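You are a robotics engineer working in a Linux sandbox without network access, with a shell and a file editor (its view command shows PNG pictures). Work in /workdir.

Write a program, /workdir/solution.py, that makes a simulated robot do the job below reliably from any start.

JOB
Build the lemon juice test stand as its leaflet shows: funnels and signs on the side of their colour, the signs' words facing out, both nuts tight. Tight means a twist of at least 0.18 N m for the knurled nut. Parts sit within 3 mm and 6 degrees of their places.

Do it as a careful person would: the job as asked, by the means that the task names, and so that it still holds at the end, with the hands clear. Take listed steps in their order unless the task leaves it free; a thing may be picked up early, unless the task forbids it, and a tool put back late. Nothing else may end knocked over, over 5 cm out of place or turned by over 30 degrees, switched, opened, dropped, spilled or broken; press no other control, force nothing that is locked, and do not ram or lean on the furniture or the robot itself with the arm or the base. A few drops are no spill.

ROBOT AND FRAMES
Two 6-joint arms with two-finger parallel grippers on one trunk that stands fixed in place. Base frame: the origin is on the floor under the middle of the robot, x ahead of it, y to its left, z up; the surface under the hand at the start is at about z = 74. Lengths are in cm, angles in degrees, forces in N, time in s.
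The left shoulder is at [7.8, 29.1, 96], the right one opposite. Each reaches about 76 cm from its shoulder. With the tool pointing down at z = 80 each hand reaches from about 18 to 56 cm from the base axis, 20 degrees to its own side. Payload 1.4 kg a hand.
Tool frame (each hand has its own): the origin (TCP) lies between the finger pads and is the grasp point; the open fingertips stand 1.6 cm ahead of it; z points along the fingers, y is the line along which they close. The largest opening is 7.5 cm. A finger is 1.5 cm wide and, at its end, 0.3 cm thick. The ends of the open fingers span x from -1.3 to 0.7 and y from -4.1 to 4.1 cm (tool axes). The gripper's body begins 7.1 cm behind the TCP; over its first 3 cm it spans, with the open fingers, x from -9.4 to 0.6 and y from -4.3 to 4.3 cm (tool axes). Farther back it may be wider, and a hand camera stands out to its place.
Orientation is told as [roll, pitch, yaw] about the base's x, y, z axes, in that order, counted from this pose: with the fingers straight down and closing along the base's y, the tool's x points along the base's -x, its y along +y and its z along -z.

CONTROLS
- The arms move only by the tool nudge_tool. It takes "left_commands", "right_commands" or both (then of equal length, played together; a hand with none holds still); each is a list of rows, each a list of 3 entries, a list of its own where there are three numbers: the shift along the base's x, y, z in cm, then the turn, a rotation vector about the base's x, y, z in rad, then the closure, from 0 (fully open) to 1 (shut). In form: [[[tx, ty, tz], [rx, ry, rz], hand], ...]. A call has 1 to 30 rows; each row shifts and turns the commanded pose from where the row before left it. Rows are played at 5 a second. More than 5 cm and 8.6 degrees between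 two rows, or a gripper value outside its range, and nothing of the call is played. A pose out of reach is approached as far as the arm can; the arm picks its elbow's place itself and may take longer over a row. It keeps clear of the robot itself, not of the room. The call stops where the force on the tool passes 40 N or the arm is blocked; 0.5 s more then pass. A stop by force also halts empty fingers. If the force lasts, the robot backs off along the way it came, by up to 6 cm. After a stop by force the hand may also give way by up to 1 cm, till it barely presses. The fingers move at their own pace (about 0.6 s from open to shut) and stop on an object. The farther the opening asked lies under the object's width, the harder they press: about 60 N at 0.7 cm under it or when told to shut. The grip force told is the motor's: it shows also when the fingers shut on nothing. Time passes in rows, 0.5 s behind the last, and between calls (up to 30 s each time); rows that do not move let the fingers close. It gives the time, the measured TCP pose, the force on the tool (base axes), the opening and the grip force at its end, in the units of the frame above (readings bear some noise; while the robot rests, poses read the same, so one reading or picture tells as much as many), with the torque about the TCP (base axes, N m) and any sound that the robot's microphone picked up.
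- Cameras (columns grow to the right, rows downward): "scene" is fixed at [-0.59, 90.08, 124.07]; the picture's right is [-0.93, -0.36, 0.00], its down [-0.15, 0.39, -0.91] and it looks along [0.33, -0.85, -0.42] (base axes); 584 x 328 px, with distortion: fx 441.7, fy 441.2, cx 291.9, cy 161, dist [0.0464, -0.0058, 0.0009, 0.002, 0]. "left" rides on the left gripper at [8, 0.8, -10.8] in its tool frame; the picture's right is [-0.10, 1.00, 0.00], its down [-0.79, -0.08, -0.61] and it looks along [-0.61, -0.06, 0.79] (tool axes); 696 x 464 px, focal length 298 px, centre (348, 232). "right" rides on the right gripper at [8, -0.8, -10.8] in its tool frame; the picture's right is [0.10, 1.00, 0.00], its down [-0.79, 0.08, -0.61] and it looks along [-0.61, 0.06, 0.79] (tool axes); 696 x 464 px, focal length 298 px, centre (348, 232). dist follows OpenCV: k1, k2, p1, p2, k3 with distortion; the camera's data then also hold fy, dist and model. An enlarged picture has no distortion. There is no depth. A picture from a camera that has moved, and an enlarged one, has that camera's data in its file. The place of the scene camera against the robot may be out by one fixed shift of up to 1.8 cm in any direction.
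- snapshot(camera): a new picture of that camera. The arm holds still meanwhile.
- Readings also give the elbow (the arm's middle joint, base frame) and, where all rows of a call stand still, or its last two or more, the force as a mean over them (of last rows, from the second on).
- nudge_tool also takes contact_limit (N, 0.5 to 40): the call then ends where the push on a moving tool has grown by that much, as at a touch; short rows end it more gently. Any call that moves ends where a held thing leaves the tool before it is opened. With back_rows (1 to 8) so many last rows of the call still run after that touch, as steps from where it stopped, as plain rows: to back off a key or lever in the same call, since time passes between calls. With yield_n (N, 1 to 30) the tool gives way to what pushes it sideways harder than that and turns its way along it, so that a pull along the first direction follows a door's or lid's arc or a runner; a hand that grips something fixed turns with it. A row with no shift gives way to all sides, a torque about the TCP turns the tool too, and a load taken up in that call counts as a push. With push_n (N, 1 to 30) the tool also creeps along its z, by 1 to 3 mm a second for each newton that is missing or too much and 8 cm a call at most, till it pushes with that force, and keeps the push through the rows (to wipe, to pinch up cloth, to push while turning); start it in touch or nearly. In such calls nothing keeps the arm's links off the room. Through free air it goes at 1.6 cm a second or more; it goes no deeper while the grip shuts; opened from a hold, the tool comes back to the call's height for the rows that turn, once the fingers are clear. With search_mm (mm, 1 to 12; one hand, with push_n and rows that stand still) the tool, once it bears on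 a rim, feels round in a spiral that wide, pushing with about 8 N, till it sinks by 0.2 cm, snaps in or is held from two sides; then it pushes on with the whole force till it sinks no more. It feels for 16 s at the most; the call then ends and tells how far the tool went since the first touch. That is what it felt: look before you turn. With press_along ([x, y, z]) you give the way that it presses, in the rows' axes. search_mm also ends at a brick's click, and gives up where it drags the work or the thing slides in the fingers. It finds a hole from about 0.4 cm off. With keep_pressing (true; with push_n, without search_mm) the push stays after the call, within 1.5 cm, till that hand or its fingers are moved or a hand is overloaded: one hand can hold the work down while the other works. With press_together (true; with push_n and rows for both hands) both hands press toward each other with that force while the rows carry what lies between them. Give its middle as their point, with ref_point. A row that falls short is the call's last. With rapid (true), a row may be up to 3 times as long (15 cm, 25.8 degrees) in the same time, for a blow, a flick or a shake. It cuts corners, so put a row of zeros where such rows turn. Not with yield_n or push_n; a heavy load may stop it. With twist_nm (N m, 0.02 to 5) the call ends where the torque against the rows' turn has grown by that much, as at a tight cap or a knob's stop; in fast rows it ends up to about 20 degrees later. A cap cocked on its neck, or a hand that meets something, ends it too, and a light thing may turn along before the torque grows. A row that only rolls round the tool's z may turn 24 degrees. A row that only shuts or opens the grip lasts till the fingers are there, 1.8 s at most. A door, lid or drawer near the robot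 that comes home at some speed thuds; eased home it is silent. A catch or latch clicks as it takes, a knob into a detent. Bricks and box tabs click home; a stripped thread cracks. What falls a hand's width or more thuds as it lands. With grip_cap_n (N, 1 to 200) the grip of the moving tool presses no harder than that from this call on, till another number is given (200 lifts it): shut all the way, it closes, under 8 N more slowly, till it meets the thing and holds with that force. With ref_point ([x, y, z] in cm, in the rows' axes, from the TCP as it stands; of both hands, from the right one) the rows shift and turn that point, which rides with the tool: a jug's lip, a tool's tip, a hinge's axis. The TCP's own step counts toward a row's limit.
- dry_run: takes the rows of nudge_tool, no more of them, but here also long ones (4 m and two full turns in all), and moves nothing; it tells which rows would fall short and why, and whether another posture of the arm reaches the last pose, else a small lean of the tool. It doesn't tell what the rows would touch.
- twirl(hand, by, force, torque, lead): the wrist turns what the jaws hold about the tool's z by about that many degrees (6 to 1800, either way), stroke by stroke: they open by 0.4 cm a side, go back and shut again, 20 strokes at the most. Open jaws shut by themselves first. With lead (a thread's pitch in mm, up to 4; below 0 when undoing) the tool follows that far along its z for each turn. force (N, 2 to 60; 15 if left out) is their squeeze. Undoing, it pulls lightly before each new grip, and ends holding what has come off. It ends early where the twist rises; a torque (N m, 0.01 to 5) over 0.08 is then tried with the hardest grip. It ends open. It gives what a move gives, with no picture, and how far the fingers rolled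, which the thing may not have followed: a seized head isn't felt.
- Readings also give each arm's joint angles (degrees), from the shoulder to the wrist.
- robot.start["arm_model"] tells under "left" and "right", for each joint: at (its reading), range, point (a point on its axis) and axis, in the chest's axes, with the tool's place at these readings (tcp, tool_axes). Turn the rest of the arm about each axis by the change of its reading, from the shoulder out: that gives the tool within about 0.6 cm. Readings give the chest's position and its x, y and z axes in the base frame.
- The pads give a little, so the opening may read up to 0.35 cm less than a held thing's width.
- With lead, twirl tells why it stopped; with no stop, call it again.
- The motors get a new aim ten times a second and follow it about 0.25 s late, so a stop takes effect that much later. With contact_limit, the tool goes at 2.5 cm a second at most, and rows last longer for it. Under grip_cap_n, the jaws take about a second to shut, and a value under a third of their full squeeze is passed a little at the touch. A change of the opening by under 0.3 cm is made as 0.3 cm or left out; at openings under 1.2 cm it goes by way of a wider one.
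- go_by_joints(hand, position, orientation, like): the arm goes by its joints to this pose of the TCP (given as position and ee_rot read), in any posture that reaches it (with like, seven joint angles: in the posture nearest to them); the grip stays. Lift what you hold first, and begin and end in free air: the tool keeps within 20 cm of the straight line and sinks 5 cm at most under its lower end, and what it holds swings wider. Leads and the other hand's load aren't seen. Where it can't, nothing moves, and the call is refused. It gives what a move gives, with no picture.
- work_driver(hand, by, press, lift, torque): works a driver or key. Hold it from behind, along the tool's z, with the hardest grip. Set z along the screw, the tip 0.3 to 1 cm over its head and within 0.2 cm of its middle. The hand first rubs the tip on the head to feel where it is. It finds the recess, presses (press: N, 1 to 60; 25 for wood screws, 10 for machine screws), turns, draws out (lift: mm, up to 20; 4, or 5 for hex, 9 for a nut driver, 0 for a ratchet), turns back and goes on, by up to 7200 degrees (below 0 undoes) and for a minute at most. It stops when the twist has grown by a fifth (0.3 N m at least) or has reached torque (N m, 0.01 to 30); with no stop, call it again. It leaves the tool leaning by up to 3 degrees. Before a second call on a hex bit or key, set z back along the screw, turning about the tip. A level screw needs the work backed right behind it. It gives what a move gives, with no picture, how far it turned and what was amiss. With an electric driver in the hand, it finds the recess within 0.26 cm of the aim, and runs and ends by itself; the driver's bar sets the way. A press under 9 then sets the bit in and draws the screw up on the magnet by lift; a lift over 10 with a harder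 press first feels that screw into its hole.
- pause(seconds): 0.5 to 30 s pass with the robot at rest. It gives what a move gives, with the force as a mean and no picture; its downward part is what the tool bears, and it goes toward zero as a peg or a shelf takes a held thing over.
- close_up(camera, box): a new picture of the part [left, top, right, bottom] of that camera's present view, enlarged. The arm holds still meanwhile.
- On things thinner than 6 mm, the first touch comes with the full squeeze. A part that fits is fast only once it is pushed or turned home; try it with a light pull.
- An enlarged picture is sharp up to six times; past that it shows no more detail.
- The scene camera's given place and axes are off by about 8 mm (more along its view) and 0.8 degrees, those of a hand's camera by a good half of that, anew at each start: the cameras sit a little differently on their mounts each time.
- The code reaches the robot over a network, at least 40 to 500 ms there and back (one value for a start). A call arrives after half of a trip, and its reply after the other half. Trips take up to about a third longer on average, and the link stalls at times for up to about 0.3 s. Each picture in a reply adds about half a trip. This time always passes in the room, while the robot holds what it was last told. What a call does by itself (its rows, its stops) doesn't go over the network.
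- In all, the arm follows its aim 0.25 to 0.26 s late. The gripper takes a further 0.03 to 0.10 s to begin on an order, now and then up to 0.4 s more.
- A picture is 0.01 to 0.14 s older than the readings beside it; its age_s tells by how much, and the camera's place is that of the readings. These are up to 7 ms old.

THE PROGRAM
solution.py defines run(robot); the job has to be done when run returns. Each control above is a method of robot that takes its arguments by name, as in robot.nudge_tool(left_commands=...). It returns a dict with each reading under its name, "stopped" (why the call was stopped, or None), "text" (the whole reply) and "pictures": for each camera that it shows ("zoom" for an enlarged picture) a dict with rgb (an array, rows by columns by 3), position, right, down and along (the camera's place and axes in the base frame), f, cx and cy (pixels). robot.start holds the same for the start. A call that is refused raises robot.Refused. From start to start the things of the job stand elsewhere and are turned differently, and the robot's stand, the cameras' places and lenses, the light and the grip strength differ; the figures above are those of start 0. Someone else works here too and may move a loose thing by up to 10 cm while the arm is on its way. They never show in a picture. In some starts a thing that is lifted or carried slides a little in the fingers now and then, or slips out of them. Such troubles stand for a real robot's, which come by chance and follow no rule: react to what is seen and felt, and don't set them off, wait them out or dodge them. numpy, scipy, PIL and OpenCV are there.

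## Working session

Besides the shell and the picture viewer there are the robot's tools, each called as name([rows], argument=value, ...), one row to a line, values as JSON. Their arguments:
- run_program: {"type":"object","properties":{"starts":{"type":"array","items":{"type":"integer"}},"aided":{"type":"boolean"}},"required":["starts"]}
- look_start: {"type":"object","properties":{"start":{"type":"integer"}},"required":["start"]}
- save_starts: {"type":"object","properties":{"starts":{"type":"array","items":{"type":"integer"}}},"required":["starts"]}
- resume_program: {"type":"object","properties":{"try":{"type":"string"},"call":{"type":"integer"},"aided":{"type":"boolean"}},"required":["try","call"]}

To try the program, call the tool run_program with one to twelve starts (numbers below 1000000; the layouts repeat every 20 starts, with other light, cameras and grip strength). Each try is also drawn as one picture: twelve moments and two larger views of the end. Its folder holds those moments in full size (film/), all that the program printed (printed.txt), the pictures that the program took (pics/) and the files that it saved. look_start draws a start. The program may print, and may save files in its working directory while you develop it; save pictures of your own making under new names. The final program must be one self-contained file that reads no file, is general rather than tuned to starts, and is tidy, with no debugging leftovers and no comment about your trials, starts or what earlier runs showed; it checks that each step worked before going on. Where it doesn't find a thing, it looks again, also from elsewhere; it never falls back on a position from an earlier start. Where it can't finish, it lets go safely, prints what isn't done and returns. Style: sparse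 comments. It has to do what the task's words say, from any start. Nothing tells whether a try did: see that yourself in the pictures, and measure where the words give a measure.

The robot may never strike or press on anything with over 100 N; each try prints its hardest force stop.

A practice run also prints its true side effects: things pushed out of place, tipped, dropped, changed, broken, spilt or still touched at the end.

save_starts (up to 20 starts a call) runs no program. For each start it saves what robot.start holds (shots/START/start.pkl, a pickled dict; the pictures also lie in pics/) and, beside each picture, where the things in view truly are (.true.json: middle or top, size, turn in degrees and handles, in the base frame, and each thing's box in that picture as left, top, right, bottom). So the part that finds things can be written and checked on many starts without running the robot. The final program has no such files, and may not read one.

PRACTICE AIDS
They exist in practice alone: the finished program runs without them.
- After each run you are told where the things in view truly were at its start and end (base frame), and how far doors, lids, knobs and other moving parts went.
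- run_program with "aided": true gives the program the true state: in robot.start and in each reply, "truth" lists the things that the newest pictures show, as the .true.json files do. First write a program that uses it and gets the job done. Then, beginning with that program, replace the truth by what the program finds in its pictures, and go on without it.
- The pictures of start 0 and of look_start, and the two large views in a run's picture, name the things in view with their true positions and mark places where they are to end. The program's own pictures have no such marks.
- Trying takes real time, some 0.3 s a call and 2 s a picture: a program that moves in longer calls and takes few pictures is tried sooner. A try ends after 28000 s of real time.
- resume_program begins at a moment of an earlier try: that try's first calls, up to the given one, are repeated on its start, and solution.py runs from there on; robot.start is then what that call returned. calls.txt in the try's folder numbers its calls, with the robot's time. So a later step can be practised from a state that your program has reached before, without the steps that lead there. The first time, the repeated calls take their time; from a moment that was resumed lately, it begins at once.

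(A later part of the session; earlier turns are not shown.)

```bash
cd /workdir && cat src/j_hands.py; cat dev/rec.py
```

```text
# ---------------------------------------------------------------- taking and placing

GRIP_FORCE = dict(sign=25, glass=14, post=30, bridge=30, nut=25, funnel=30, sieve=25, cone=20)
# How far a part is inside what takes it.
DEPTH = dict(sign=1.0, glass=0.7, post=1.6, bridge=2.2, nut=0.4, funnel=2.4, sieve=1.0, cone=2.8)
# How far off a part's heading may be thought, where it shows little.
DOUBT = dict(sieve=25, cone=9)
# For each try at a seat: how far to aim beyond it, as the camera looks, and how far to swing the part's ends.
ASIDE = ((0.05, 0), (0.03, 0), (0.15, 0), (0.03, 0), (-0.09, 0), (0.03, 0.1), (0.03, -0.1), (0.25, 0), (-0.19, 0))


def in_the_way(room, *parts):
    held = [s for arm in room.arms if arm.load and arm.load[0] not in parts for s in arm.load[0].solids(arm.tool @ arm.load[1])]
    return room.solids(parts) + held


def fit_resting(room, part, views, sideways=0.3, turning=1.5, guess=None, vertical=0.12):
    shape, guess = part.shape, part.shape.levelled(part.pose if guess is None else guess)
    angles = np.array([0.4, 0.4, turning])
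    if lean_of(guess) > 1:
        levers = [norm(np.delete(apply(inv(shape.middle), shape.corners), axis, 1)).max() for axis in (X, Y, Z)]
        angles = np.maximum(np.minimum(np.degrees(sideways / np.array(levers)), 10), [0, 0, turning])
    spread = spread_in(guess @ shape.middle, guess, np.r_[0, 0, 0, angles * [1, 1, shape.period > 0]])
    spread[:3, :3] = np.diag([sideways, sideways, vertical])
    fit = Fit(shape, guess, spread, views, in_the_way(room, part))
    say('    see', part.name, round(fit.match, 2), round(fit.weakest, 2), fit.count, step_to(guess, fit.pose)) #dev
    return fit


def fit_held(room, arm, views, looseness=1.0):
    """Updates how the part lies in the hand, trying also whether it has slid."""
    part, held = arm.load
    tool, others = arm.tool, in_the_way(room, part)

    def fit_within(*sigmas):
        return Fit(part.shape, tool @ held, spread_in(tool, tool @ held, np.array(sigmas)), views, others)

    fit = fit_within(*looseness * np.array([0.12, 0.04, 0.12, 0.8, 1.5, 0.8]))
    for sigmas in ((0.5, 0.08, 0.6, 1.5, 4.5, 1.5), (0.7, 0.12, 0.9, 3, 14, 3)):
        slid = fit_within(*sigmas)
        if slid.worth > fit.worth + 0.12 * fit.good:
            fit = slid
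            fit.slid = True #dev
        if fit.good:
            arm.load = part, inv(tool) @ fit.pose
            break
    say('    held', part.name, round(fit.match, 2), round(fit.weakest, 2), fit.count, step_to(held, inv(tool) @ fit.pose), 'SLID' * hasattr(fit, 'slid')) #dev
    return fit


def look_at_held(room, arm, looseness=1.0):
    return fit_held(room, arm, [room.look(arm, corners_of(arm.load[0], arm.tool @ arm.load[1]))], looseness)


def close_on(arm, part, grasp, pose):
    held = inv(arm.tool) @ pose
    arm.grip(0, GRIP_FORCE[part.kind])
    say('    width', arm.width) #dev
    if not max(grasp.width - 0.6, 0.4 * grasp.width) < arm.width < grasp.width + 0.4:
        arm.grip(grasp.opening)
        arm.line(arm.tool @ shift(z=-BACK_OFF))
        raise Trouble(f"the fingers missed the {part.name}")
    arm.load, arm.grasp = (part, shift(y=-(held @ grasp.pose)[1, 3]) @ held), grasp


def look_round(room, part, place, closely=False):
    """Pictures of a place from three sides, keeping clear of all that may lie about it."""
    arm = min(room.arms, key=lambda arm: (bool(arm.load), -arm.side * place[Y]))
    column = drum((13, 0), (13, max(corners_of(part)[:, 2].max() - TABLE, 5)))
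    views, fixtures = [], room.fixtures
    room.fixtures = fixtures + [(column, standing(*part.pose[:2, 3]))]
    try:
        room.park(arm.mate)
        q = room.viewpoints(arm, place, (24, 50) if closely else (32, 58), 4000, partner=True)
        eyes = (arm.tool_at(q) @ arm.mount)[:, :3, 3]
        sight = place - eyes
        slope = np.degrees(np.arcsin(-sight[:, 2] / norm(sight)))
        cost = np.abs(slope - 60) + norm(sight) + 60 * ~Eye(shift(*place)).sees(eyes, room.solids([part]))
        for bearing in np.array([-45, 0, 45]) * arm.side:
            turned_off = np.abs(np.degrees(np.arctan2(sight[:, 1], sight[:, 0])) - bearing)
            for k in np.argsort(cost + turned_off)[:3]:
                with contextlib.suppress(Trouble):
                    room.travel(arm, q[k])
                    size = norm(part.shape.body - part.shape.middle[:3, 3]).max() + 2.5
                    views.append(room.look(arm, place + size * np.vstack([np.eye(3), -np.eye(3)]) if closely else None))
                    break
            cost = cost + 40 * (norm(eyes - eyes[k]) < 8) if len(q) else cost
    finally:
        room.fixtures = fixtures
    return views


def likeliest(room, part, views, guesses):
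    """The best score, for colour, edges and firm rest, that the part gets at a guess or anywhere else, and the pose."""
    shape, votes = part.shape, colour_votes(room, part, views)

    def rated(guess, least_colour=-1.0):
        fit = fit_resting(room, part, views, 0.4, DOUBT.get(part.kind, 2), guess, 0.3)
        colour, skin = max(votes(apply(fit.pose, shape.body)).mean(), least_colour), apply(fit.pose, shape.skin)
        low = skin[:, 2].min() - TABLE
        afloat = max(-low, min(low, *(solid.gap(T, skin, 3).min() for solid, T in room.solids([part]))))
        on_its_peg = part.kind == "sieve" and lean_of(fit.pose) > 165
        unsteady = 1 if on_its_peg else np.clip(afloat - 0.35, 0, 1)
        score = 0.5 * colour + fit.worth * min(1, fit.count / 60) - 0.3 * unsteady
        say('      like', round(colour, 2), round(afloat, 2), round(score, 2), (fit.pose @ shape.middle)[:3, 3], round(lean_of(fit.pose))) #dev
        return score, shape.levelled(fit.pose)

    found = [rated(T, 0.3) for T in guesses]
    for count, rests in ((3, [standing(0, 0)]), (12, [laid_down(shape, T) for T in any_attitudes(100)]), (8, None)):
        found += [rated(T) for T in tumbled(votes, shape, room.table, count, rests)]
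    for _ in range(2):
        pose = max(found, key=lambda option: option[0])[1]
        variants = [pose, overturned(shape, pose), laid_down(shape, pose), laid_down(shape, overturned(shape, pose))]
        found += [rated(spun(votes, shape, T) if part.kind == "funnel" else T) for T in variants]
    return max(found, key=lambda option: option[0] + 0.05 * (lean_of(option[1]) < 1))


def find_again(room, part, *guesses):
    """Seeks a part, however it may lie: round its last place, then all over the table. Gives the wide views of it."""
    front, _, right, left = room.table
    last, guesses = np.r_[(part.pose @ part.shape.middle)[:2, 3], TABLE + 3], [part.pose, *guesses]
    elsewhere, found = grid((front + 12, front + 40), np.linspace(right + 20, left - 20, 3), [TABLE + 3]), []
    for place in [last, *sorted(elsewhere, key=lambda place: norm(place - last))]:
        views = look_round(room, part, place)
        score, pose = likeliest(room, part, views, guesses) if views else (0, None)
        if score > 0.6:
            close = look_round(room, part, (pose @ part.shape.middle)[:3, 3], closely=True) or views
            score, pose = likeliest(room, part, close, [pose])
            found.append((score, pose, views, close))
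            say('    found again', part.name, round(score, 2), (pose @ part.shape.middle)[:3, 3], round(lean_of(pose))); truth(part.kind) #dev
            if score > 0.95:
                break
    score, pose, views, close = max(found, key=lambda option: option[0], default=(0, None, None, None))
    if score < 0.75:
        raise Lost(f"the {part.name} is not to be found")
    if norm(step_to(part.pose, pose)) > 10 or lean_of(pose) > 6:
        part.keyed = part.kind not in ("sign", "cone")
    if part.kind == "sign" and not part.keyed:
        pose, part.keyed = read_sign(room, max(close, key=lambda view: abs(apply(inv(pose), view.eye)[Y])), pose)
    part.pose = part.shape.levelled(overturned(part.shape, pose) if part.kind == "bridge" and lean_of(pose) > 90 else pose)
    return views


def pick(room, arm, part, grasp):
    """Takes the part and lifts it, unless a closer look calls for another plan."""
    room.park(arm.mate)
    arm.opening = grasp.opening
    room.travel(arm, arm.joints(part.pose @ grasp.pose @ shift(z=-BACK_OFF)))
    view = room.look(arm, np.vstack([corners_of(part, shift(d, d) @ part.pose) for d in (-0.7, 0.7)]))
    fit = fit_resting(room, part, [view], 0.4, 3 if part.keyed and part.kind == "cone" else DOUBT.get(part.kind, 3))
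    if not fit.good:
        raise Astray(f"the {part.name} is not where it was")
    pose = fit.pose
    if part.kind == "sign":
        pose, read = read_sign(room, view, pose)
        part.keyed |= read
    change = step_to(part.pose, pose)
    part.pose = part.shape.levelled(pose)
    if norm(change[3:]) > (6 if lean_of(part.pose) < 1 else 15) or norm(change[:3]) > 1.2:
        return
    tool = part.pose @ grasp.pose
    arm.follow(np.vstack([arm.straight(A, B) for A, B in ((arm.tool, tool @ shift(z=-3)), (tool @ shift(z=-3), tool))]), 1.0)
    say('    came', step_to(arm.tool, tool)) #dev
    arm.settle(tool)
    if np.ptp(corners_of(part)[:, 2]) < 0.9:
        arm.sink(arm.tool[2, 3] - tool[2, 3] + 0.4, np.eye(4))
        say('    touched', step_to(arm.tool, tool)) #dev
    close_on(arm, part, grasp, part.pose)
    look_at_held(room, arm)
    arm.line(shift(z=lift_for(part)) @ arm.tool)
    look_at_held(room, arm, 0.6)


def hand_over(room, part, taker, grasp, pose):
    giver = taker.mate
    room.park(taker)
    room.travel(giver, giver.joints(pose @ inv(giver.load[1])))
    look_at_held(room, giver, 0.7)
    pose, taker.opening = giver.tool @ giver.load[1], grasp.opening
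    room.travel(taker, taker.joints(pose @ grasp.pose @ shift(z=-STAND_OFF)))
    try:
        for back, doubt in ((3.5, 0.5), (1.5, 0.15), (0, 0.1)):
            view = room.look(taker, np.vstack([corners_of(part, shift(d, d, d) @ pose) for d in (-doubt, doubt)]))
            view.hands = hand_solids(taker.tool, taker.width) + hand_solids(pose @ inv(giver.load[1]), giver.width)
            fit = Fit(part.shape, pose, doubt * np.array([1, 1, 1, 4, 4, 4]), [view])
            say('    offered', round(fit.match, 2), round(fit.weakest, 2), fit.count, step_to(pose, fit.pose)) #dev
            if fit.match < 0.47 and back > 1:
                raise Trouble(f"the {part.name} can't be made out in the other hand")
            pose = fit.pose if fit.match > 0.47 else pose
            taker.line(pose @ grasp.pose @ shift(z=-back), 0.8)
            say('    came', step_to(taker.tool, pose @ grasp.pose @ shift(z=-back))) #dev
        close_on(taker, part, grasp, pose)
    except Trouble:
        taker.line(pose @ grasp.pose @ shift(z=-STAND_OFF))
        raise
    giver.load = None
    giver.grip(giver.grasp.opening)
    giver.line(giver.tool @ shift(z=-STAND_OFF))
    look_at_held(room, taker, 1.5)


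def show_to_mate(room, arm):
    """Shows the other hand what the part's outline leaves open: a cone's square socket, or a sign's words."""
    (part, held), viewer = arm.load, arm.mate
    found = meeting(room, part, arm, Grasp(inv(held), arm.grasp.opening, arm.grasp.width), PEEKS[part.kind])
    if not found:
        raise Trouble(f"the {part.name} can't be brought into view")
    pose, peek = found
    part.setbacks += [(arm, pose @ inv(held)), (viewer, pose @ peek.pose)]
    room.park(viewer)
    room.travel(arm, arm.joints(pose @ inv(held)))
    look_at_held(room, arm, 0.7)
    pose = arm.tool @ arm.load[1]
    room.travel(viewer, viewer.joints(pose @ peek.pose))
    view = room.look(viewer, np.vstack([corners_of(part, shift(d, d, d) @ pose) for d in (-1, 1)]))
    pose = Fit(part.shape, pose, [0.6, 0.6, 0.6, 2, 2, 2], [view]).pose
    if part.kind == "sign":
        proper, part.keyed = read_sign(room, view, pose)
    else:
        options = pose @ turn(Z, [0, 30, 60])
        matches = [Fit(SHAPES["socket"], T, [0.04] * 3 + [1.5] * 3, [view], search=False).match for T in options]
        say('    socket', np.array(matches)) #dev
        proper, part.keyed = options[np.argmax(matches)], max(matches) > sorted(matches)[1] + 0.2
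    arm.load = part, arm.load[1] @ inv(pose) @ proper


def let_go(room, arm, goal):
    (part, held), height = arm.load, arm.tool[2, 3]
    arm.relax()
    if arm.tool[2, 3] > height + 0.3:
        arm.sink(arm.tool[2, 3] - height - 0.1, held)
    part.pose, arm.load = upright(arm.tool @ held), None
    arm.grip(arm.grasp.opening)
    arm.line(arm.tool @ shift(z=-BACK_OFF))
    settled = shift(z=goal[2, 3] - part.pose[2, 3]) @ part.pose
    view = room.look(arm, np.vstack([corners_of(part), corners_of(part, settled)]))
    fit = max((fit_resting(room, part, [view], guess=T) for T in (settled, part.pose)), key=lambda fit: fit.worth)
    if not fit.good:
        raise Astray(f"the {part.name} has not stayed where it was put")
    part.pose = read_sign(room, view, fit.pose)[0] if part.kind == "sign" else fit.pose


def fit_support(room, support, views, shape=None, apart=(), looseness=1.0):
    guess = upright(support.pose) if looseness >= 1 else support.pose
    fit = Fit(shape or support.shape, guess, np.array([0.25, 0.25, 0.2, 0.6, 0.6, 0.7]) * looseness, views,
              in_the_way(room, support, *apart))
    say('    base', support.name, round(fit.match, 2), round(fit.weakest, 2), fit.count, step_to(support.pose, fit.pose)) #dev
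    if fit.good:
        support.pose = fit.pose
    return fit


def aim(room, arm, seat, yaw, looseness=0.3):
    """Looks at the held part and its seat together; gives the pose that the part is to have."""
    part, held = arm.load
    if part.kind == "bridge":
        posts = [seat.below("post", s) for s in (-1, 1)]
        views = [room.look(arm)] + [room.look(arm, apply(post.pose, ring(3, POST_TOP))) for post in posts]
        fit_held(room, arm, views, looseness)
        fit = fit_support(room, seat.support, views, SHAPES["frame"], posts, max(looseness, 0.4))
    else:
        views = [room.look(arm)] if seat.support.kind in ("slab", "bridge") else []
        views.append(room.look(arm, np.vstack([corners_of(part, arm.tool @ held), corners_of(part, seat.pose())])))
        fit_held(room, arm, views[-1:], looseness)
        fit = fit_support(room, seat.support, views, looseness=max(looseness, 0.4))
    if looseness > 1 and not fit.good:
        raise Amiss(f"the {seat.support.name} can't be made out")
    return seat.pose() @ turn(Z, yaw)


def insert(room, arm, seat, goal):
    """Lowers the held part into its seat; after a miss it aims anew, and later a little aside."""
    part = arm.load[0]
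    depth, yaw = DEPTH[part.kind], yaw_of(inv(seat.pose()) @ goal)
    radius, entered = part.shape.radius if part.shape.period else 0.1, min(0.4, depth / 2)
    clear = 0.3 if part.kind == "bridge" else 0.1

    def tool_for(height):
        return shift(z=height) @ goal @ inv(arm.load[1])

    def height():
        return (arm.tool @ arm.load[1])[2, 3] - goal[2, 3]

    def askew():
        return step_to(arm.tool @ arm.load[1], goal)[5] * bool(part.shape.period)

    def line_up(target, *limits):
        """Trims the wrist, after lifting the part if it would brush its seat on the way."""
        step = arm.steps_to(target, arm.load[1], 0.07, radius) * [0, 0, 0, 1, 1, 1]
        above = min(height(), (arm.tool_at(arm.q + step) @ arm.load[1])[2, 3] - goal[2, 3]) - depth
        if above < clear:
            arm.sink(above - clear - 0.15, arm.load[1])
            say('    lifted', round(above, 2), round(height() - depth, 2)) #dev
        arm.trim(target, arm.load[1], *limits, radius=radius)

    def press_home():
        arm.line(moved(arm.tool @ arm.load[1], [0, 0, -height() - 0.2, 0, 0, askew()]) @ inv(arm.load[1]), 0.6, free=False)
        say('    down', step_to(goal, arm.tool @ arm.load[1])) #dev
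        if height() > 0.15:
            arm.wiggle(3, arm.load[1])

    room.park(arm.mate)
    room.travel(arm, arm.joints(tool_for(depth + 1.4)))
    beyond = 0.0
    for attempt, (ahead, twist) in enumerate(ASIDE):
        if attempt % 3 == 0:
            arm.line(tool_for(depth + 1.4), 0.6, free=False)
            goal = aim(room, arm, seat, yaw, 1.5)
        arm.line(tool_for(depth + clear + 0.3), 0.8, free=not attempt)
        say('    came', step_to(goal, arm.tool @ arm.load[1])) #dev
        line_up(shift(z=depth) @ goal, 0.07, 3)
        goal = aim(room, arm, seat, yaw)
        sight = goal[:3, 3] + [0, 0, depth] - (arm.tool @ arm.mount)[:3, 3]
        sight /= norm(sight[:2])
        target = moved(goal, [*(ahead + beyond) * sight[:2], depth - 0.05, 0, 0, np.degrees(twist / max(radius, 2))])
        line_up(target)
        if height() > depth + clear + 0.5:
            arm.sink(height() - depth - clear - 0.2, arm.load[1])
            line_up(target, 0.035, 4)
        arm.sink(height() - depth + 0.6, arm.load[1])
        say('    probe', depth, step_to(goal, arm.tool @ arm.load[1])) #dev
        if height() > depth - entered:
            arm.wiggle(2.5, arm.load[1])
            say('    wiggle', step_to(goal, arm.tool @ arm.load[1])) #dev
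        if height() < depth - entered:
            press_home()
        goal = aim(room, arm, seat, yaw)
        say('    seen', step_to(goal, arm.tool @ arm.load[1]), round(beyond, 2)) #dev
        truth(part.kind) #dev
        if height() < (0.8 if part.kind == "post" else min(0.3, depth / 2.5)):
            if part.kind in ("funnel", "sieve") and abs(askew()) > 2:
                press_home()
            return
        # A part that stands on the rim has a known height, which tells how far along the line of sight it is.
        if abs(height() - depth) < 0.25:
            beyond = float(np.clip(0.8 * (height() - depth) / min(sight[Z], -0.3), -0.25, 0.35))
        arm.line(shift(z=depth + 0.8 - height()) @ arm.tool, 0.5, free=False)
    raise Amiss(f"the {part.name} does not go in")


def set_down(room, arm, pose):
    room.park(arm.mate)
    room.travel(arm, arm.joints(shift(z=2.5) @ pose @ inv(arm.load[1])))
    look_at_held(room, arm, 0.7)
    arm.line(shift(z=0.3) @ pose @ inv(arm.load[1]), 0.7)
    arm.line(shift(z=-0.3) @ pose @ inv(arm.load[1]), 0.5, free=False)
    say('    set', step_to(pose, arm.tool @ arm.load[1])) #dev
    let_go(room, arm, pose)


# ---------------------------------------------------------------- the nuts

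PITCH, THREAD, NUT_OPENING, TIGHTENING = 0.1, 0.6, 5.4, 0.35


def widest_sweep(room, seat):
    """The arm, the hold and the headings with which a nut can be turned farthest at a stroke."""
    headings, place, options = np.arange(-140, 141, 10.0), seat.pose()[:3, 3], []
    for arm, tilt, bend in itertools.product(room.arms, range(0, 50, 7), (41, 48, 55)):
        hold = pinch(0, 0, 0.55, 1.0, 0, tilt)
        able = np.ones(len(headings), bool)
        for height in (3.0, -THREAD):
            q = arm.joints(standing(*place + [0, 0, height], headings) @ hold)
            able &= leeway(q) > 4
        able &= q[:, 2] > bend + 5
        able[able] = room.clearance(arm, q[able], NUT_OPENING, without=[seat.part]) > 1 if able.any() else False
        labels, count = ndimage.label(able)
        for run in (headings[labels == k + 1] for k in range(count)):
            span = min(np.ptp(run), 180)
            options.append((span - 1.5 * tilt + 3 * bend, arm, hold, run.mean() + span / 2, span))
    options = [option for option in options if option[4] >= 30]
    if not options:
        raise NoWay("the nut is out of reach")
    return max(options, key=lambda option: option[0])[1:]


def swing(arm, nut, hold, start, end, speed, press=0.0, **options):
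    """Swings the hand round the nut's axis; gives the heading reached and the reply."""
    headings = np.linspace(start, end, int(abs(end - start) / 4) + 2)
    heights = nut.pose[2, 3] + np.minimum(headings - start, 0) * PITCH / 360
    path = arm.timed(arm.joints(standing(*nut.pose[:2, 3], heights, headings) @ hold)[1:], speed)
    push = np.array([arm.bracing(np.array([0, 0, -press]), np.eye(4), q) for q in path])
    reply = arm.send(arm.with_lead(path) + push, **options)
    return end + wrap(yaw_of(arm.tool @ inv(hold)) - end), reply


def screw_on(room, seat):
    """Runs a nut down its stud stroke by stroke, then tightens it."""
    nut = seat.part
    arm, hold, start, span = widest_sweep(room, seat)

    def gap():
        views = [room.look(arm), room.look(arm, corners_of(nut))]
        fit_support(room, seat.support, views)
        fit = fit_resting(room, nut, views[1:])
        if not fit.good or norm(step_to(seat.pose(), fit.pose)[:2]) > 0.7:
            raise Trouble("the nut is not on its stud")
        nut.pose = upright(fit.pose)
        truth('nut') #dev
        return step_to(seat.pose(), nut.pose)[Z] + THREAD

    def come():
        arm.opening = NUT_OPENING
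        room.travel(arm, arm.joints(standing(*nut.pose[:3, 3] + [0, 0, 3], start) @ hold))
        gap()
        arm.line(standing(*nut.pose[:3, 3], start) @ hold)

    def grip(force):
        for _ in range(3):
            tool = standing(*nut.pose[:3, 3], start) @ hold
            say('   off', step_to(arm.tool, tool), arm.q[2].round()) #dev
            if norm(step_to(arm.tool, tool)[:3]) > 0.3:
                arm.settle(tool)
            arm.grip(0, force)
            if abs(arm.width - 2.4) < 0.3:
                return
            say('   MISSED', arm.width) #dev
            arm.grip(NUT_OPENING)
            arm.line(shift(z=3) @ arm.tool)
            come()
        raise Trouble("the fingers miss the nut")

    def stroke(left):
        """Turns the nut and swings back; tells if it met a stop."""
        force, speed = (28, 3) if left < 0.15 else (15, 5)
        grip(force)
        heading, reply = swing(arm, nut, hold, start, start - span, speed, 1.5 * (left > THREAD - 0.15), twist_nm=0.2)
        torque = reply[arm.name + "_torque"][Z]
        stopped = bool(reply["stopped"]) or torque > np.median(idling) + 0.2
        if not stopped:
            idling.append(torque)
        say('   stroke', round(start - heading), arm.width, reply[arm.name + '_torque']) #dev
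        arm.relax()
        arm.grip(NUT_OPENING)
        nut.pose = shift(z=(heading - start) * PITCH / 360) @ nut.pose
        swing(arm, nut, hold, heading, start, 5)
        return stopped

    def tighten():
        """Turns in short steps till the wrist reads enough more than it did while the nut ran free, and one step on."""
        grip(60)
        heading, torque = start, 0
        while torque < TIGHTENING and heading > start - span + 11:
            _, reply = swing(arm, nut, hold, heading, heading - 6, 1.5)
            heading -= 6
            torque = reply[arm.name + "_torque"][Z] - np.median(idling)
            say('   tighten', start - heading, round(torque, 2), arm.width); truth('nut') #dev
        swing(arm, nut, hold, heading, heading - 6, 1.5)
        arm.relax()
        arm.grip(NUT_OPENING)
        return torque >= TIGHTENING

    idling = [0.1]
    room.park(arm.mate)
    come()
    for count in range(int(360 * 10 / span)):
        if count % 3 == 0:
            # Over many strokes the robot's command drifts from the one kept here.
            arm.reset()
            left = gap()
            say('   gap', left) #dev
        if stroke(left - count % 3 * span * PITCH / 360) and gap() < 0.15:
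            if tighten():
                arm.line(shift(z=3) @ arm.tool)
                return
            swing(arm, nut, hold, yaw_of(arm.tool @ inv(hold)), start, 5)
    raise Trouble("the nut does not get tight")


import pickle, time, base64, zlib, traceback, io
np.set_printoptions(precision=2, suppress=True, linewidth=220)
def say(*a):
    print(*[str(x).replace('array(','').replace('np.float64','') for x in a],file=open('say.txt','a'))
class Rec:
    def __init__(s,robot,base=0):
        s._r=robot;s.start=robot.start;s.Refused=robot.Refused;s.log=[None]*base+[('start',{},s.strip(robot.start))];s.t=0;s.views=[]
    def strip(s,r):
        r=dict(r)
        if 'pictures' in r: r['pictures']={k:{a:b for a,b in p.items() if a!='rgb'} for k,p in r['pictures'].items()}
        return r
    def __getattr__(s,name):
        if name.startswith('__'): raise AttributeError(name)
        def f(**kw):
            try: r=getattr(s._r,name)(**kw)
            except s.Refused as e:
                s.log.append((name,kw,{'refused':str(e)}));say('   REFUSED',len(s.log)-1,e);raise
            s.log.append((name,kw,s.strip(r)));s.t=r.get('time_s',s.t);s.last=r
            if r.get('stopped'): say('   STOP',len(s.log)-1,r['stopped'])
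            for l in r.get('text','').split('\n'):
                if 'sound' in l or 'heard' in l: say('   SOUND',len(s.log)-1,l)
            return r
        return f
    def save(s): pickle.dump(s.log,open('log.pkl','wb'))
class _P(pickle.Pickler):
    def persistent_id(s,o):
        if isinstance(o,type) and globals().get(o.__name__) is o and o.__module__==Room.__module__: return ('c',o.__name__)
        if type(o).__name__=='Rec': return ('r',)
        if isinstance(o,Shape):
            for k,v in SHAPES.items():
                if v is o: return ('s',k)
def dumps(o):
    b=io.BytesIO();_P(b).dump(o);return b.getvalue()
def loads(data,robot):
    class U(pickle.Unpickler):
        def persistent_load(s,p): return robot if p[0]=='r' else globals()[p[1]] if p[0]=='c' else SHAPES[p[1]]
    return U(io.BytesIO(data)).load()
class Halt(BaseException): pass
STOP_AT=None;STATE=None
def checkpoint(room,name):
    n=len(room.robot.log)-1
    open(f'ck_{n:04d}_{name}.pkl','wb').write(dumps(room));say('CK',n,name,room.robot.t,round(time.time()-T0),round(time.process_time()))
    if name==STOP_AT: raise Halt()
T0=time.time()
_Fit=Fit
class Fit(_Fit):
    def __init__(s,shape,guess,spread,views,others=(),*a,**k):
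        super().__init__(shape,guess,spread,views,others,*a,**k)
        kind=[n for n,v in SHAPES.items() if v is shape]
        if kind and REC and all(hasattr(v,'call') for v in views):
            with open('fits.pkl','ab') as f: f.write(dumps(dict(kind=kind[0],guess=guess,spread=s.spread,pose=s.pose,match=s.match,others=[(o.corners,T) for o,T in others],views=[dict(call=v.call,f=v.f,centre=v.centre,pose=v.pose,hands=[(o.corners,T) for o,T in v.hands]) for v in views])))
_look=Room.look
def _looked(room,arm,points=None):
    v=_look(room,arm,points);v.call=len(room.robot.log)-1;cv2.imwrite(f'p{v.call}.png',v.rgb[:,:,::-1]);return v
Room.look=_looked
REC=None
_run=run
def run(robot):
    global REC
    REC=r=Rec(robot,STATE[0] if STATE else 0)
    try:
        if STATE: resumed(loads(zlib.decompress(base64.b64decode(STATE[1])),r))
        else: _run(r)
    except Halt: pass
    except Exception:
        say(traceback.format_exc());print(traceback.format_exc()[-600:])
    finally: r.save()
def truth(*names):
    for l in REC.log[:-6:-1]:
        if l and l[2].get('truth'):
            T=l[2]['truth'];T=T['things'] if isinstance(T,dict) and 'things' in T else T
            say('    TRUE',[tuple(v for k,v in t.items() if k not in('box','size','foot_top_z')) for t in T if any(n in t['name'] for n in names)]);return
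def fresh(room):
    room.arms[0].mate,room.arms[1].mate=room.arms[::-1]
    for p in room.parts: p.shape=SHAPES[p.kind];p.margin=getattr(p,'margin',.85)
    for a in room.arms:
        if not hasattr(a,'gain'): a.gain,a.bias,a.threshold=np.ones(6),np.zeros(6),np.full((2,6),1.35)
def resumed(room):
    fresh(room)
    try: look_ahead(room) if not room.seats[0].done else None;build(room)
    except (Trouble,Lost): say(traceback.format_exc())
    withdraw(room)
```

```bash
cd /workdir && cp solution.py /tmp/final_066.py && python3 mk.py stop=survey && cat dev/s1.py | head -60; cat src/d_vision.py
```

```text
def insert(room, arm, seat, goal):
    part = arm.load[0]
    depth, yaw = DEPTH[part.kind], yaw_of(inv(seat.pose()) @ goal)
    radius = part.shape.radius
    tool_for=lambda h: shift(z=h) @ goal @ inv(arm.load[1])
    height=lambda: (arm.tool @ arm.load[1])[2, 3] - goal[2, 3]
    room.park(arm.mate)
    room.travel(arm, arm.joints(tool_for(depth + 1.4)))
    goal = aim(room, arm, seat, yaw, 1.0)
    checkpoint(room,'above')
    for off,push,mm in (((0,0),8,4),((.25,0),8,5),((-.25,0),8,5),((0,.25),8,5),((0,0),4,4),((.2,.2),4,5)):
        arm.line(tool_for(depth + 0.35), 0.8, free=False)
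        arm.trim(shift(z=depth) @ goal, arm.load[1], 0.07, 3, radius)
        goal = aim(room, arm, seat, yaw)
        arm.trim(shift(*off,z=depth - 0.05) @ goal, arm.load[1], radius=radius)
        arm.sink(height() - depth + 0.3, arm.load[1])
        say('EXP', off,push,mm,'probe', step_to(goal, arm.tool @ arm.load[1]))
        t=room.robot.t
        r=room.robot.nudge_tool(**{arm.name+'_commands':[[[0,0,0],[0,0,0],1.0]]*3},push_n=push,search_mm=mm,press_along=[0,0,-1])
        arm.read(r,None)
        say('EXP   ',round(room.robot.t-t,1),step_to(goal, arm.tool @ arm.load[1]),r[arm.name+'_contact_force'],[l for l in r['text'].split('\n') if not l.startswith(('left','right','chest','time'))])
        arm.reset()
        goal = aim(room, arm, seat, yaw)
        say('EXP    seen', step_to(goal, arm.tool @ arm.load[1]));truth('blue sign','slab')
        arm.line(shift(z=depth + 0.8 - height()) @ arm.tool, 0.5, free=False)
    raise Halt()
# ---------------------------------------------------------------- fitting shapes to pictures

def sample(image, uv):
    uv = np.asarray(uv, np.float32)
    flat = uv.reshape(-1, 2)
    padded = np.resize(flat, (-(-len(flat) // 1000), 1000, 2))
    out = cv2.remap(image, padded, None, cv2.INTER_LINEAR, borderMode=cv2.BORDER_REPLICATE)
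    return out.reshape((-1,) + image.shape[2:])[:len(flat)].reshape(uv.shape[:-1] + image.shape[2:])


class Eye:
    """A hand's camera at some pose."""
    f, centre, size = 298.0, np.array([347.5, 231.5]), np.array([696, 464])

    def __init__(self, pose):
        self.set_pose(pose)

    def set_pose(self, pose):
        self.pose, self.inverse, self.eye = pose, inv(pose), pose[:3, 3]

    def project(self, points):
        p = apply(self.inverse, points)
        return p[..., :2] / np.maximum(p[..., 2:], 0.5) * self.f + self.centre

    def inside(self, uv, border=3):
        return ((uv > border) & (uv < self.size - 1 - border)).all(-1)

    def sees(self, points, solids, slack=-0.15):
        seen = np.ones(len(points), bool)
        for solid, T in solids:
            back = inv(T)
            seen &= ~solid.hides(apply(back, self.eye), apply(back, points), -slack)
        return seen

    def scale(self, point):
        return self.f / norm(point - self.eye)


class View(Eye):
    """A picture of a hand's camera, with the place it was taken from."""

    def __init__(self, picture, arm, hands):
        super().__init__(arm.tool @ arm.camera_mount())
        self.rgb, self.size = picture["rgb"], np.array(picture["rgb"].shape[1::-1])
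        self.f, self.centre = picture["f"], np.array([picture["cx"], picture["cy"]]) - 0.5
        self.arm, self.posture, self.hands = arm, arm.q, hands

    def smooth(self):
        return cv2.GaussianBlur(self.rgb.astype(np.float32), (0, 0), 0.7)


class Fit:
    """Finds the pose at which a shape's edges lie on the edges in some views.

    The pose may depart from the guess by spread @ z, with z of unit variance.
    """

    def __init__(self, shape, guess, spread, views, others=(), search=True):
        self.shape, self.guess, self.views = shape, guess, views
        self.spread = np.diag(spread) if np.ndim(spread) == 1 else spread
        self.blockers = [list(others) + v.hands for v in views]
        self.images = [v.smooth() for v in views]
        starts = [(np.zeros(6), 2)] + [(z, 0) for z in (self.search() if search else [])]
        self.worth, self.match, self.weakest, self.z, self.count = max(
            (self.refine(*start) for start in starts), key=lambda fit: fit[0] - 0.003 * fit[3] @ fit[3])
        self.pose = self.pose_at(self.z)
        self.good = self.match > 0.47 and self.weakest > 0.25 and self.count > 15

    def pose_at(self, z):
        return moved(self.guess, z @ self.spread.T)

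    def samples(self, T):
        """For each view, the visible edge samples in the shape's frame."""
        found = []
        for view, blockers in zip(self.views, self.blockers):
            eye = apply(inv(T), view.eye)
            E = self.shape.outline(eye)
            for solid in self.shape.solids:
                E = E[~solid.hides(eye, E[:, :3], -0.04)]
            P = apply(T, E[:, :3])
            found.append(E[view.inside(view.project(P), 5) & view.sees(P, blockers, -0.1)])
        return found

    @staticmethod
    def across(view, T, E):
        u = view.project(apply(T, E[:, :3]))
        t = view.project(apply(T, E[:, :3] + 0.01 * E[:, 3:])) - u
        t /= norm(t)[..., None] + 1e-12
        return u, t[..., ::-1] * [1, -1]

    def search(self):
        rng = np.random.default_rng(0)
        sets = [(v, E[::len(E) // 70 + 1]) for v, E in zip(self.views, self.samples(self.guess)) if len(E) > 8]
        if not sets:
            return []
        maps = [self.edge_maps(v) for v, _ in sets]
        zs = np.vstack([np.zeros(6), rng.normal(size=(2500, 6)) * 1.15])
        for blur, keep in ((2.6, 40), (1.6, 12), (0.9, 1)):
            poses, score = self.pose_at(zs), 0
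            for (view, E), (zoom, layers) in zip(sets, maps):
                u, n = self.across(view, poses, E)
                layer = np.round(np.arctan2(n[..., 1], n[..., 0]) * 8 / np.pi).astype(int) % 8
                soft = cv2.GaussianBlur(cv2.dilate(layers, np.ones((3, 3)), iterations=int(blur)), (0, 0), blur)
                pixel = np.clip(np.round((u + 0.5) * zoom - 0.5), 0, np.array(soft.shape[1::-1]) - 1).astype(int)
                score = score + soft[pixel[..., 1], pixel[..., 0], layer].sum(1)
            score = score / sum(len(E) for _, E in sets) - 0.003 * (zs ** 2).sum(1)
            best = zs[np.argsort(-score)[:keep]]
            jitter = min(0.4, 0.09 * blur / np.abs(self.spread[:3]).max())
            zs = np.vstack([best, best[rng.integers(keep, size=1200)] + rng.normal(size=(1200, 6)) * jitter])
        return best

    def edge_maps(self, view):
        zoom = min(1.0, 10 / view.scale(self.guess[:3, 3]))
        image = cv2.resize(view.smooth(), None, fx=zoom, fy=zoom, interpolation=cv2.INTER_AREA)
        gy, gx = np.gradient(np.log(image + 15), axis=(0, 1))
        xx, xy, yy = (gx * gx).sum(-1), (gx * gy).sum(-1), (gy * gy).sum(-1)
        strength, way = np.sqrt(xx + yy), np.arctan2(2 * xy, xx - yy)
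        facing = np.maximum(np.cos(way[..., None] - np.arange(8, dtype=np.float32) * np.float32(np.pi / 4)), 0)
        return zoom, (strength ** 2 / (strength ** 2 + 0.06 ** 2))[..., None] * facing

    def nearest_edges(self, image, u, n, reach):
        s = np.arange(-reach - 1, reach + 1.01, 0.5)
        along = n[:, ::-1] * [1, -1]
        line = sum(sample(image, (u + k * along)[:, None] + s[:, None] * n[:, None]) for k in (-2, -0.7, 0.7, 2)) / 4
        step = norm(line[:, 2:] - line[:, :-2])
        contrast = step / (norm(line[:, 1:-1]) + 25)
        s, rows = s[1:-1], np.arange(len(u))
        peak = (step[:, 1:-1] >= step[:, :-2]) & (step[:, 1:-1] >= step[:, 2:])
        worth = np.sqrt(contrast[:, 1:-1]) * np.exp(-(s[1:-1] / reach) ** 2) * peak
        i = worth.argmax(1) + 1
        a, b, c = step[rows, i - 1], step[rows, i], step[rows, i + 1]
        offset = s[i] + 0.25 * np.clip((a - c) / np.minimum(a - 2 * b + c, -1e-6), -1, 1)
        strength = contrast[rows, i] * (worth.max(1) > 0)
        return offset, strength ** 2 / (strength ** 2 + 0.02 ** 2)

    @staticmethod
    def doubled(E, u, n, scale):
        """Which samples lie, in the picture, on another edge of the shape."""
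        apart = u[:, None] - u
        close = (np.abs((apart * n[:, None]).sum(-1)) < 1.5) & (norm(apart) < 0.45 * scale) & (np.abs(n @ n.T) > 0.95)
        return (close & (norm(E[:, None, :3] - E[:, :3]) > 1)).any(1)

    def refine(self, z, skip):
        """Gives the fit's worth, the share of edges that match in all and in the weakest way, z and the number of samples."""
        for width in (0.3, 0.22, 0.15, 0.1, 0.07, 0.07)[skip:]:
            poses = self.pose_at(z + np.vstack([np.zeros(6), 1e-3 * np.eye(6)]))
            rows, seen = [], []
            for view, image, E in zip(self.views, self.images, self.samples(poses[0])):
                if len(E):
                    u, n = self.across(view, poses, E)
                    scale = view.scale(poses[0, :3, 3])
                    reach = max(width * scale, 1.5 + 8 * width)
                    offset, weight = self.nearest_edges(image, u[0], n[0], reach)
                    slope = ((u[1:] - u[0]) * n[0]).sum(-1).T / 1e-3
                    noise = np.hypot(0.5, 0.015 * scale)
                    rows.append(np.column_stack([slope / noise, offset / noise, weight, np.full(len(E), reach / noise / 4)]))
                    seen.append((E, u[0], n[0], scale))
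            if not rows:
                return 0.0, 0.0, 0.0, z, 0
            rows = np.vstack(rows)
            A, b, weight, soft = rows[:, :6], rows[:, 6], rows[:, 7], rows[:, 8]
            dz = np.zeros(6)
            for _ in range(5):
                w = 0.3 * weight / (1 + ((b - A @ dz) / soft) ** 2)
                H = A.T @ (A * w[:, None]) + np.eye(6)
                dz = np.linalg.solve(H, A.T @ (w * b) - z)
            z = z + dz
        hits = weight * np.exp(-0.5 * ((b - A @ dz) / 1.5) ** 2)
        weakest = eigh(A.T @ (A * hits[:, None]) + 10 * np.eye(6), A.T @ A + 10 * np.eye(6))[0][0]
        worth = (hits * (1 - 0.6 * np.concatenate([self.doubled(*edges) for edges in seen]))).mean() + 0.5 * weakest
        return worth, hits.mean(), weakest, z, len(rows)


def spread_in(frame_pose, pose, sigmas):
    """A spread given along the axes of, and about the origin of, another frame."""
    R, arm = frame_pose[:3, :3], pose[:3, 3] - frame_pose[:3, 3]
    L = np.zeros((6, 6))
    L[:3, :3], L[3:, 3:] = R, R
    L[:3, 3:] = np.radians(np.cross(R.T, arm).T)
    return L * sigmas
```

run_program(starts=[251])

```text
start 251: the program ran to its end; ended at 394 s after 125 calls; force stops 0; side effects: none; picture: runs/067_start251/film.png
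truly, at the start (base frame, cm): marble slab middle [58.0, -1.2, 75.1], turned 80.0 degrees; funnel bridge middle [41.0, 0.0, 74.6], turned -95.0 degrees; square post middle [61.7, 33.3, 81.4], turned -93.0 degrees; test glass middle [30.5, -6.9, 77.8], turned -15.0 degrees; blue sign middle [55.5, 25.6, 77.7], turned -93.0 degrees; blue funnel middle [71.3, -45.9, 76.7], turned 121.0 degrees; pip sieve middle [50.5, -24.3, 75.6], turned -109.0 degrees; reamer cone middle [31.7, -15.3, 76.7], turned -78.0 degrees; square post middle [61.3, 26.1, 81.4], turned -93.0 degrees; test glass middle [76.3, 28.4, 77.8], turned -35.0 degrees; red sign middle [55.9, 34.4, 77.7], turned -93.0 degrees; red funnel middle [65.0, -30.8, 76.7], turned 86.0 degrees; pip sieve middle [45.6, -47.4, 75.6], turned 3.0 degrees; reamer cone middle [37.8, -30.0, 76.7], turned 153.0 degrees; knurled nut middle [41.1, 17.7, 74.8], turned -1.0 degrees; knurled nut middle [39.2, 35.1, 74.8], turned 98.0 degrees
truly, at the end (base frame, cm): marble slab middle [58.0, -1.2, 75.1], turned 80.0 degrees; funnel bridge middle [41.0, 0.0, 74.6], turned -95.0 degrees; square post middle [61.7, 33.3, 81.4], turned -93.0 degrees; test glass middle [30.5, -6.9, 77.8], turned -15.0 degrees; blue sign middle [55.5, 25.6, 77.7], turned -93.0 degrees; blue funnel middle [71.3, -45.9, 76.7], turned 121.0 degrees; pip sieve middle [50.5, -24.3, 75.6], turned -109.0 degrees; reamer cone middle [31.7, -15.3, 76.7], turned -78.0 degrees; square post middle [61.3, 26.1, 81.4], turned -93.0 degrees; test glass middle [76.3, 28.4, 77.8], turned -35.0 degrees; red sign middle [55.9, 34.4, 77.7], turned -93.0 degrees; red funnel middle [65.0, -30.8, 76.7], turned 86.0 degrees; pip sieve middle [45.6, -47.4, 75.6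], turned 3.0 degrees; reamer cone middle [37.8, -30.0, 76.7], turned 153.0 degrees; knurled nut middle [41.1, 17.7, 74.8], turned -1.0 degrees; knurled nut middle [39.2, 35.1, 74.8], turned 98.0 degrees
Stopped: the glass is not to be found.
Not done: sign on the red side, sign on the blue side, glass on the red side, glass on the blue side, post on the red side, post on the blue side, bridge, nut on the red side, nut on the blue side, funnel on the red side, funnel on the blue side, sieve on the red side, sieve on the blue side, cone on the red side, cone on the blue side
```

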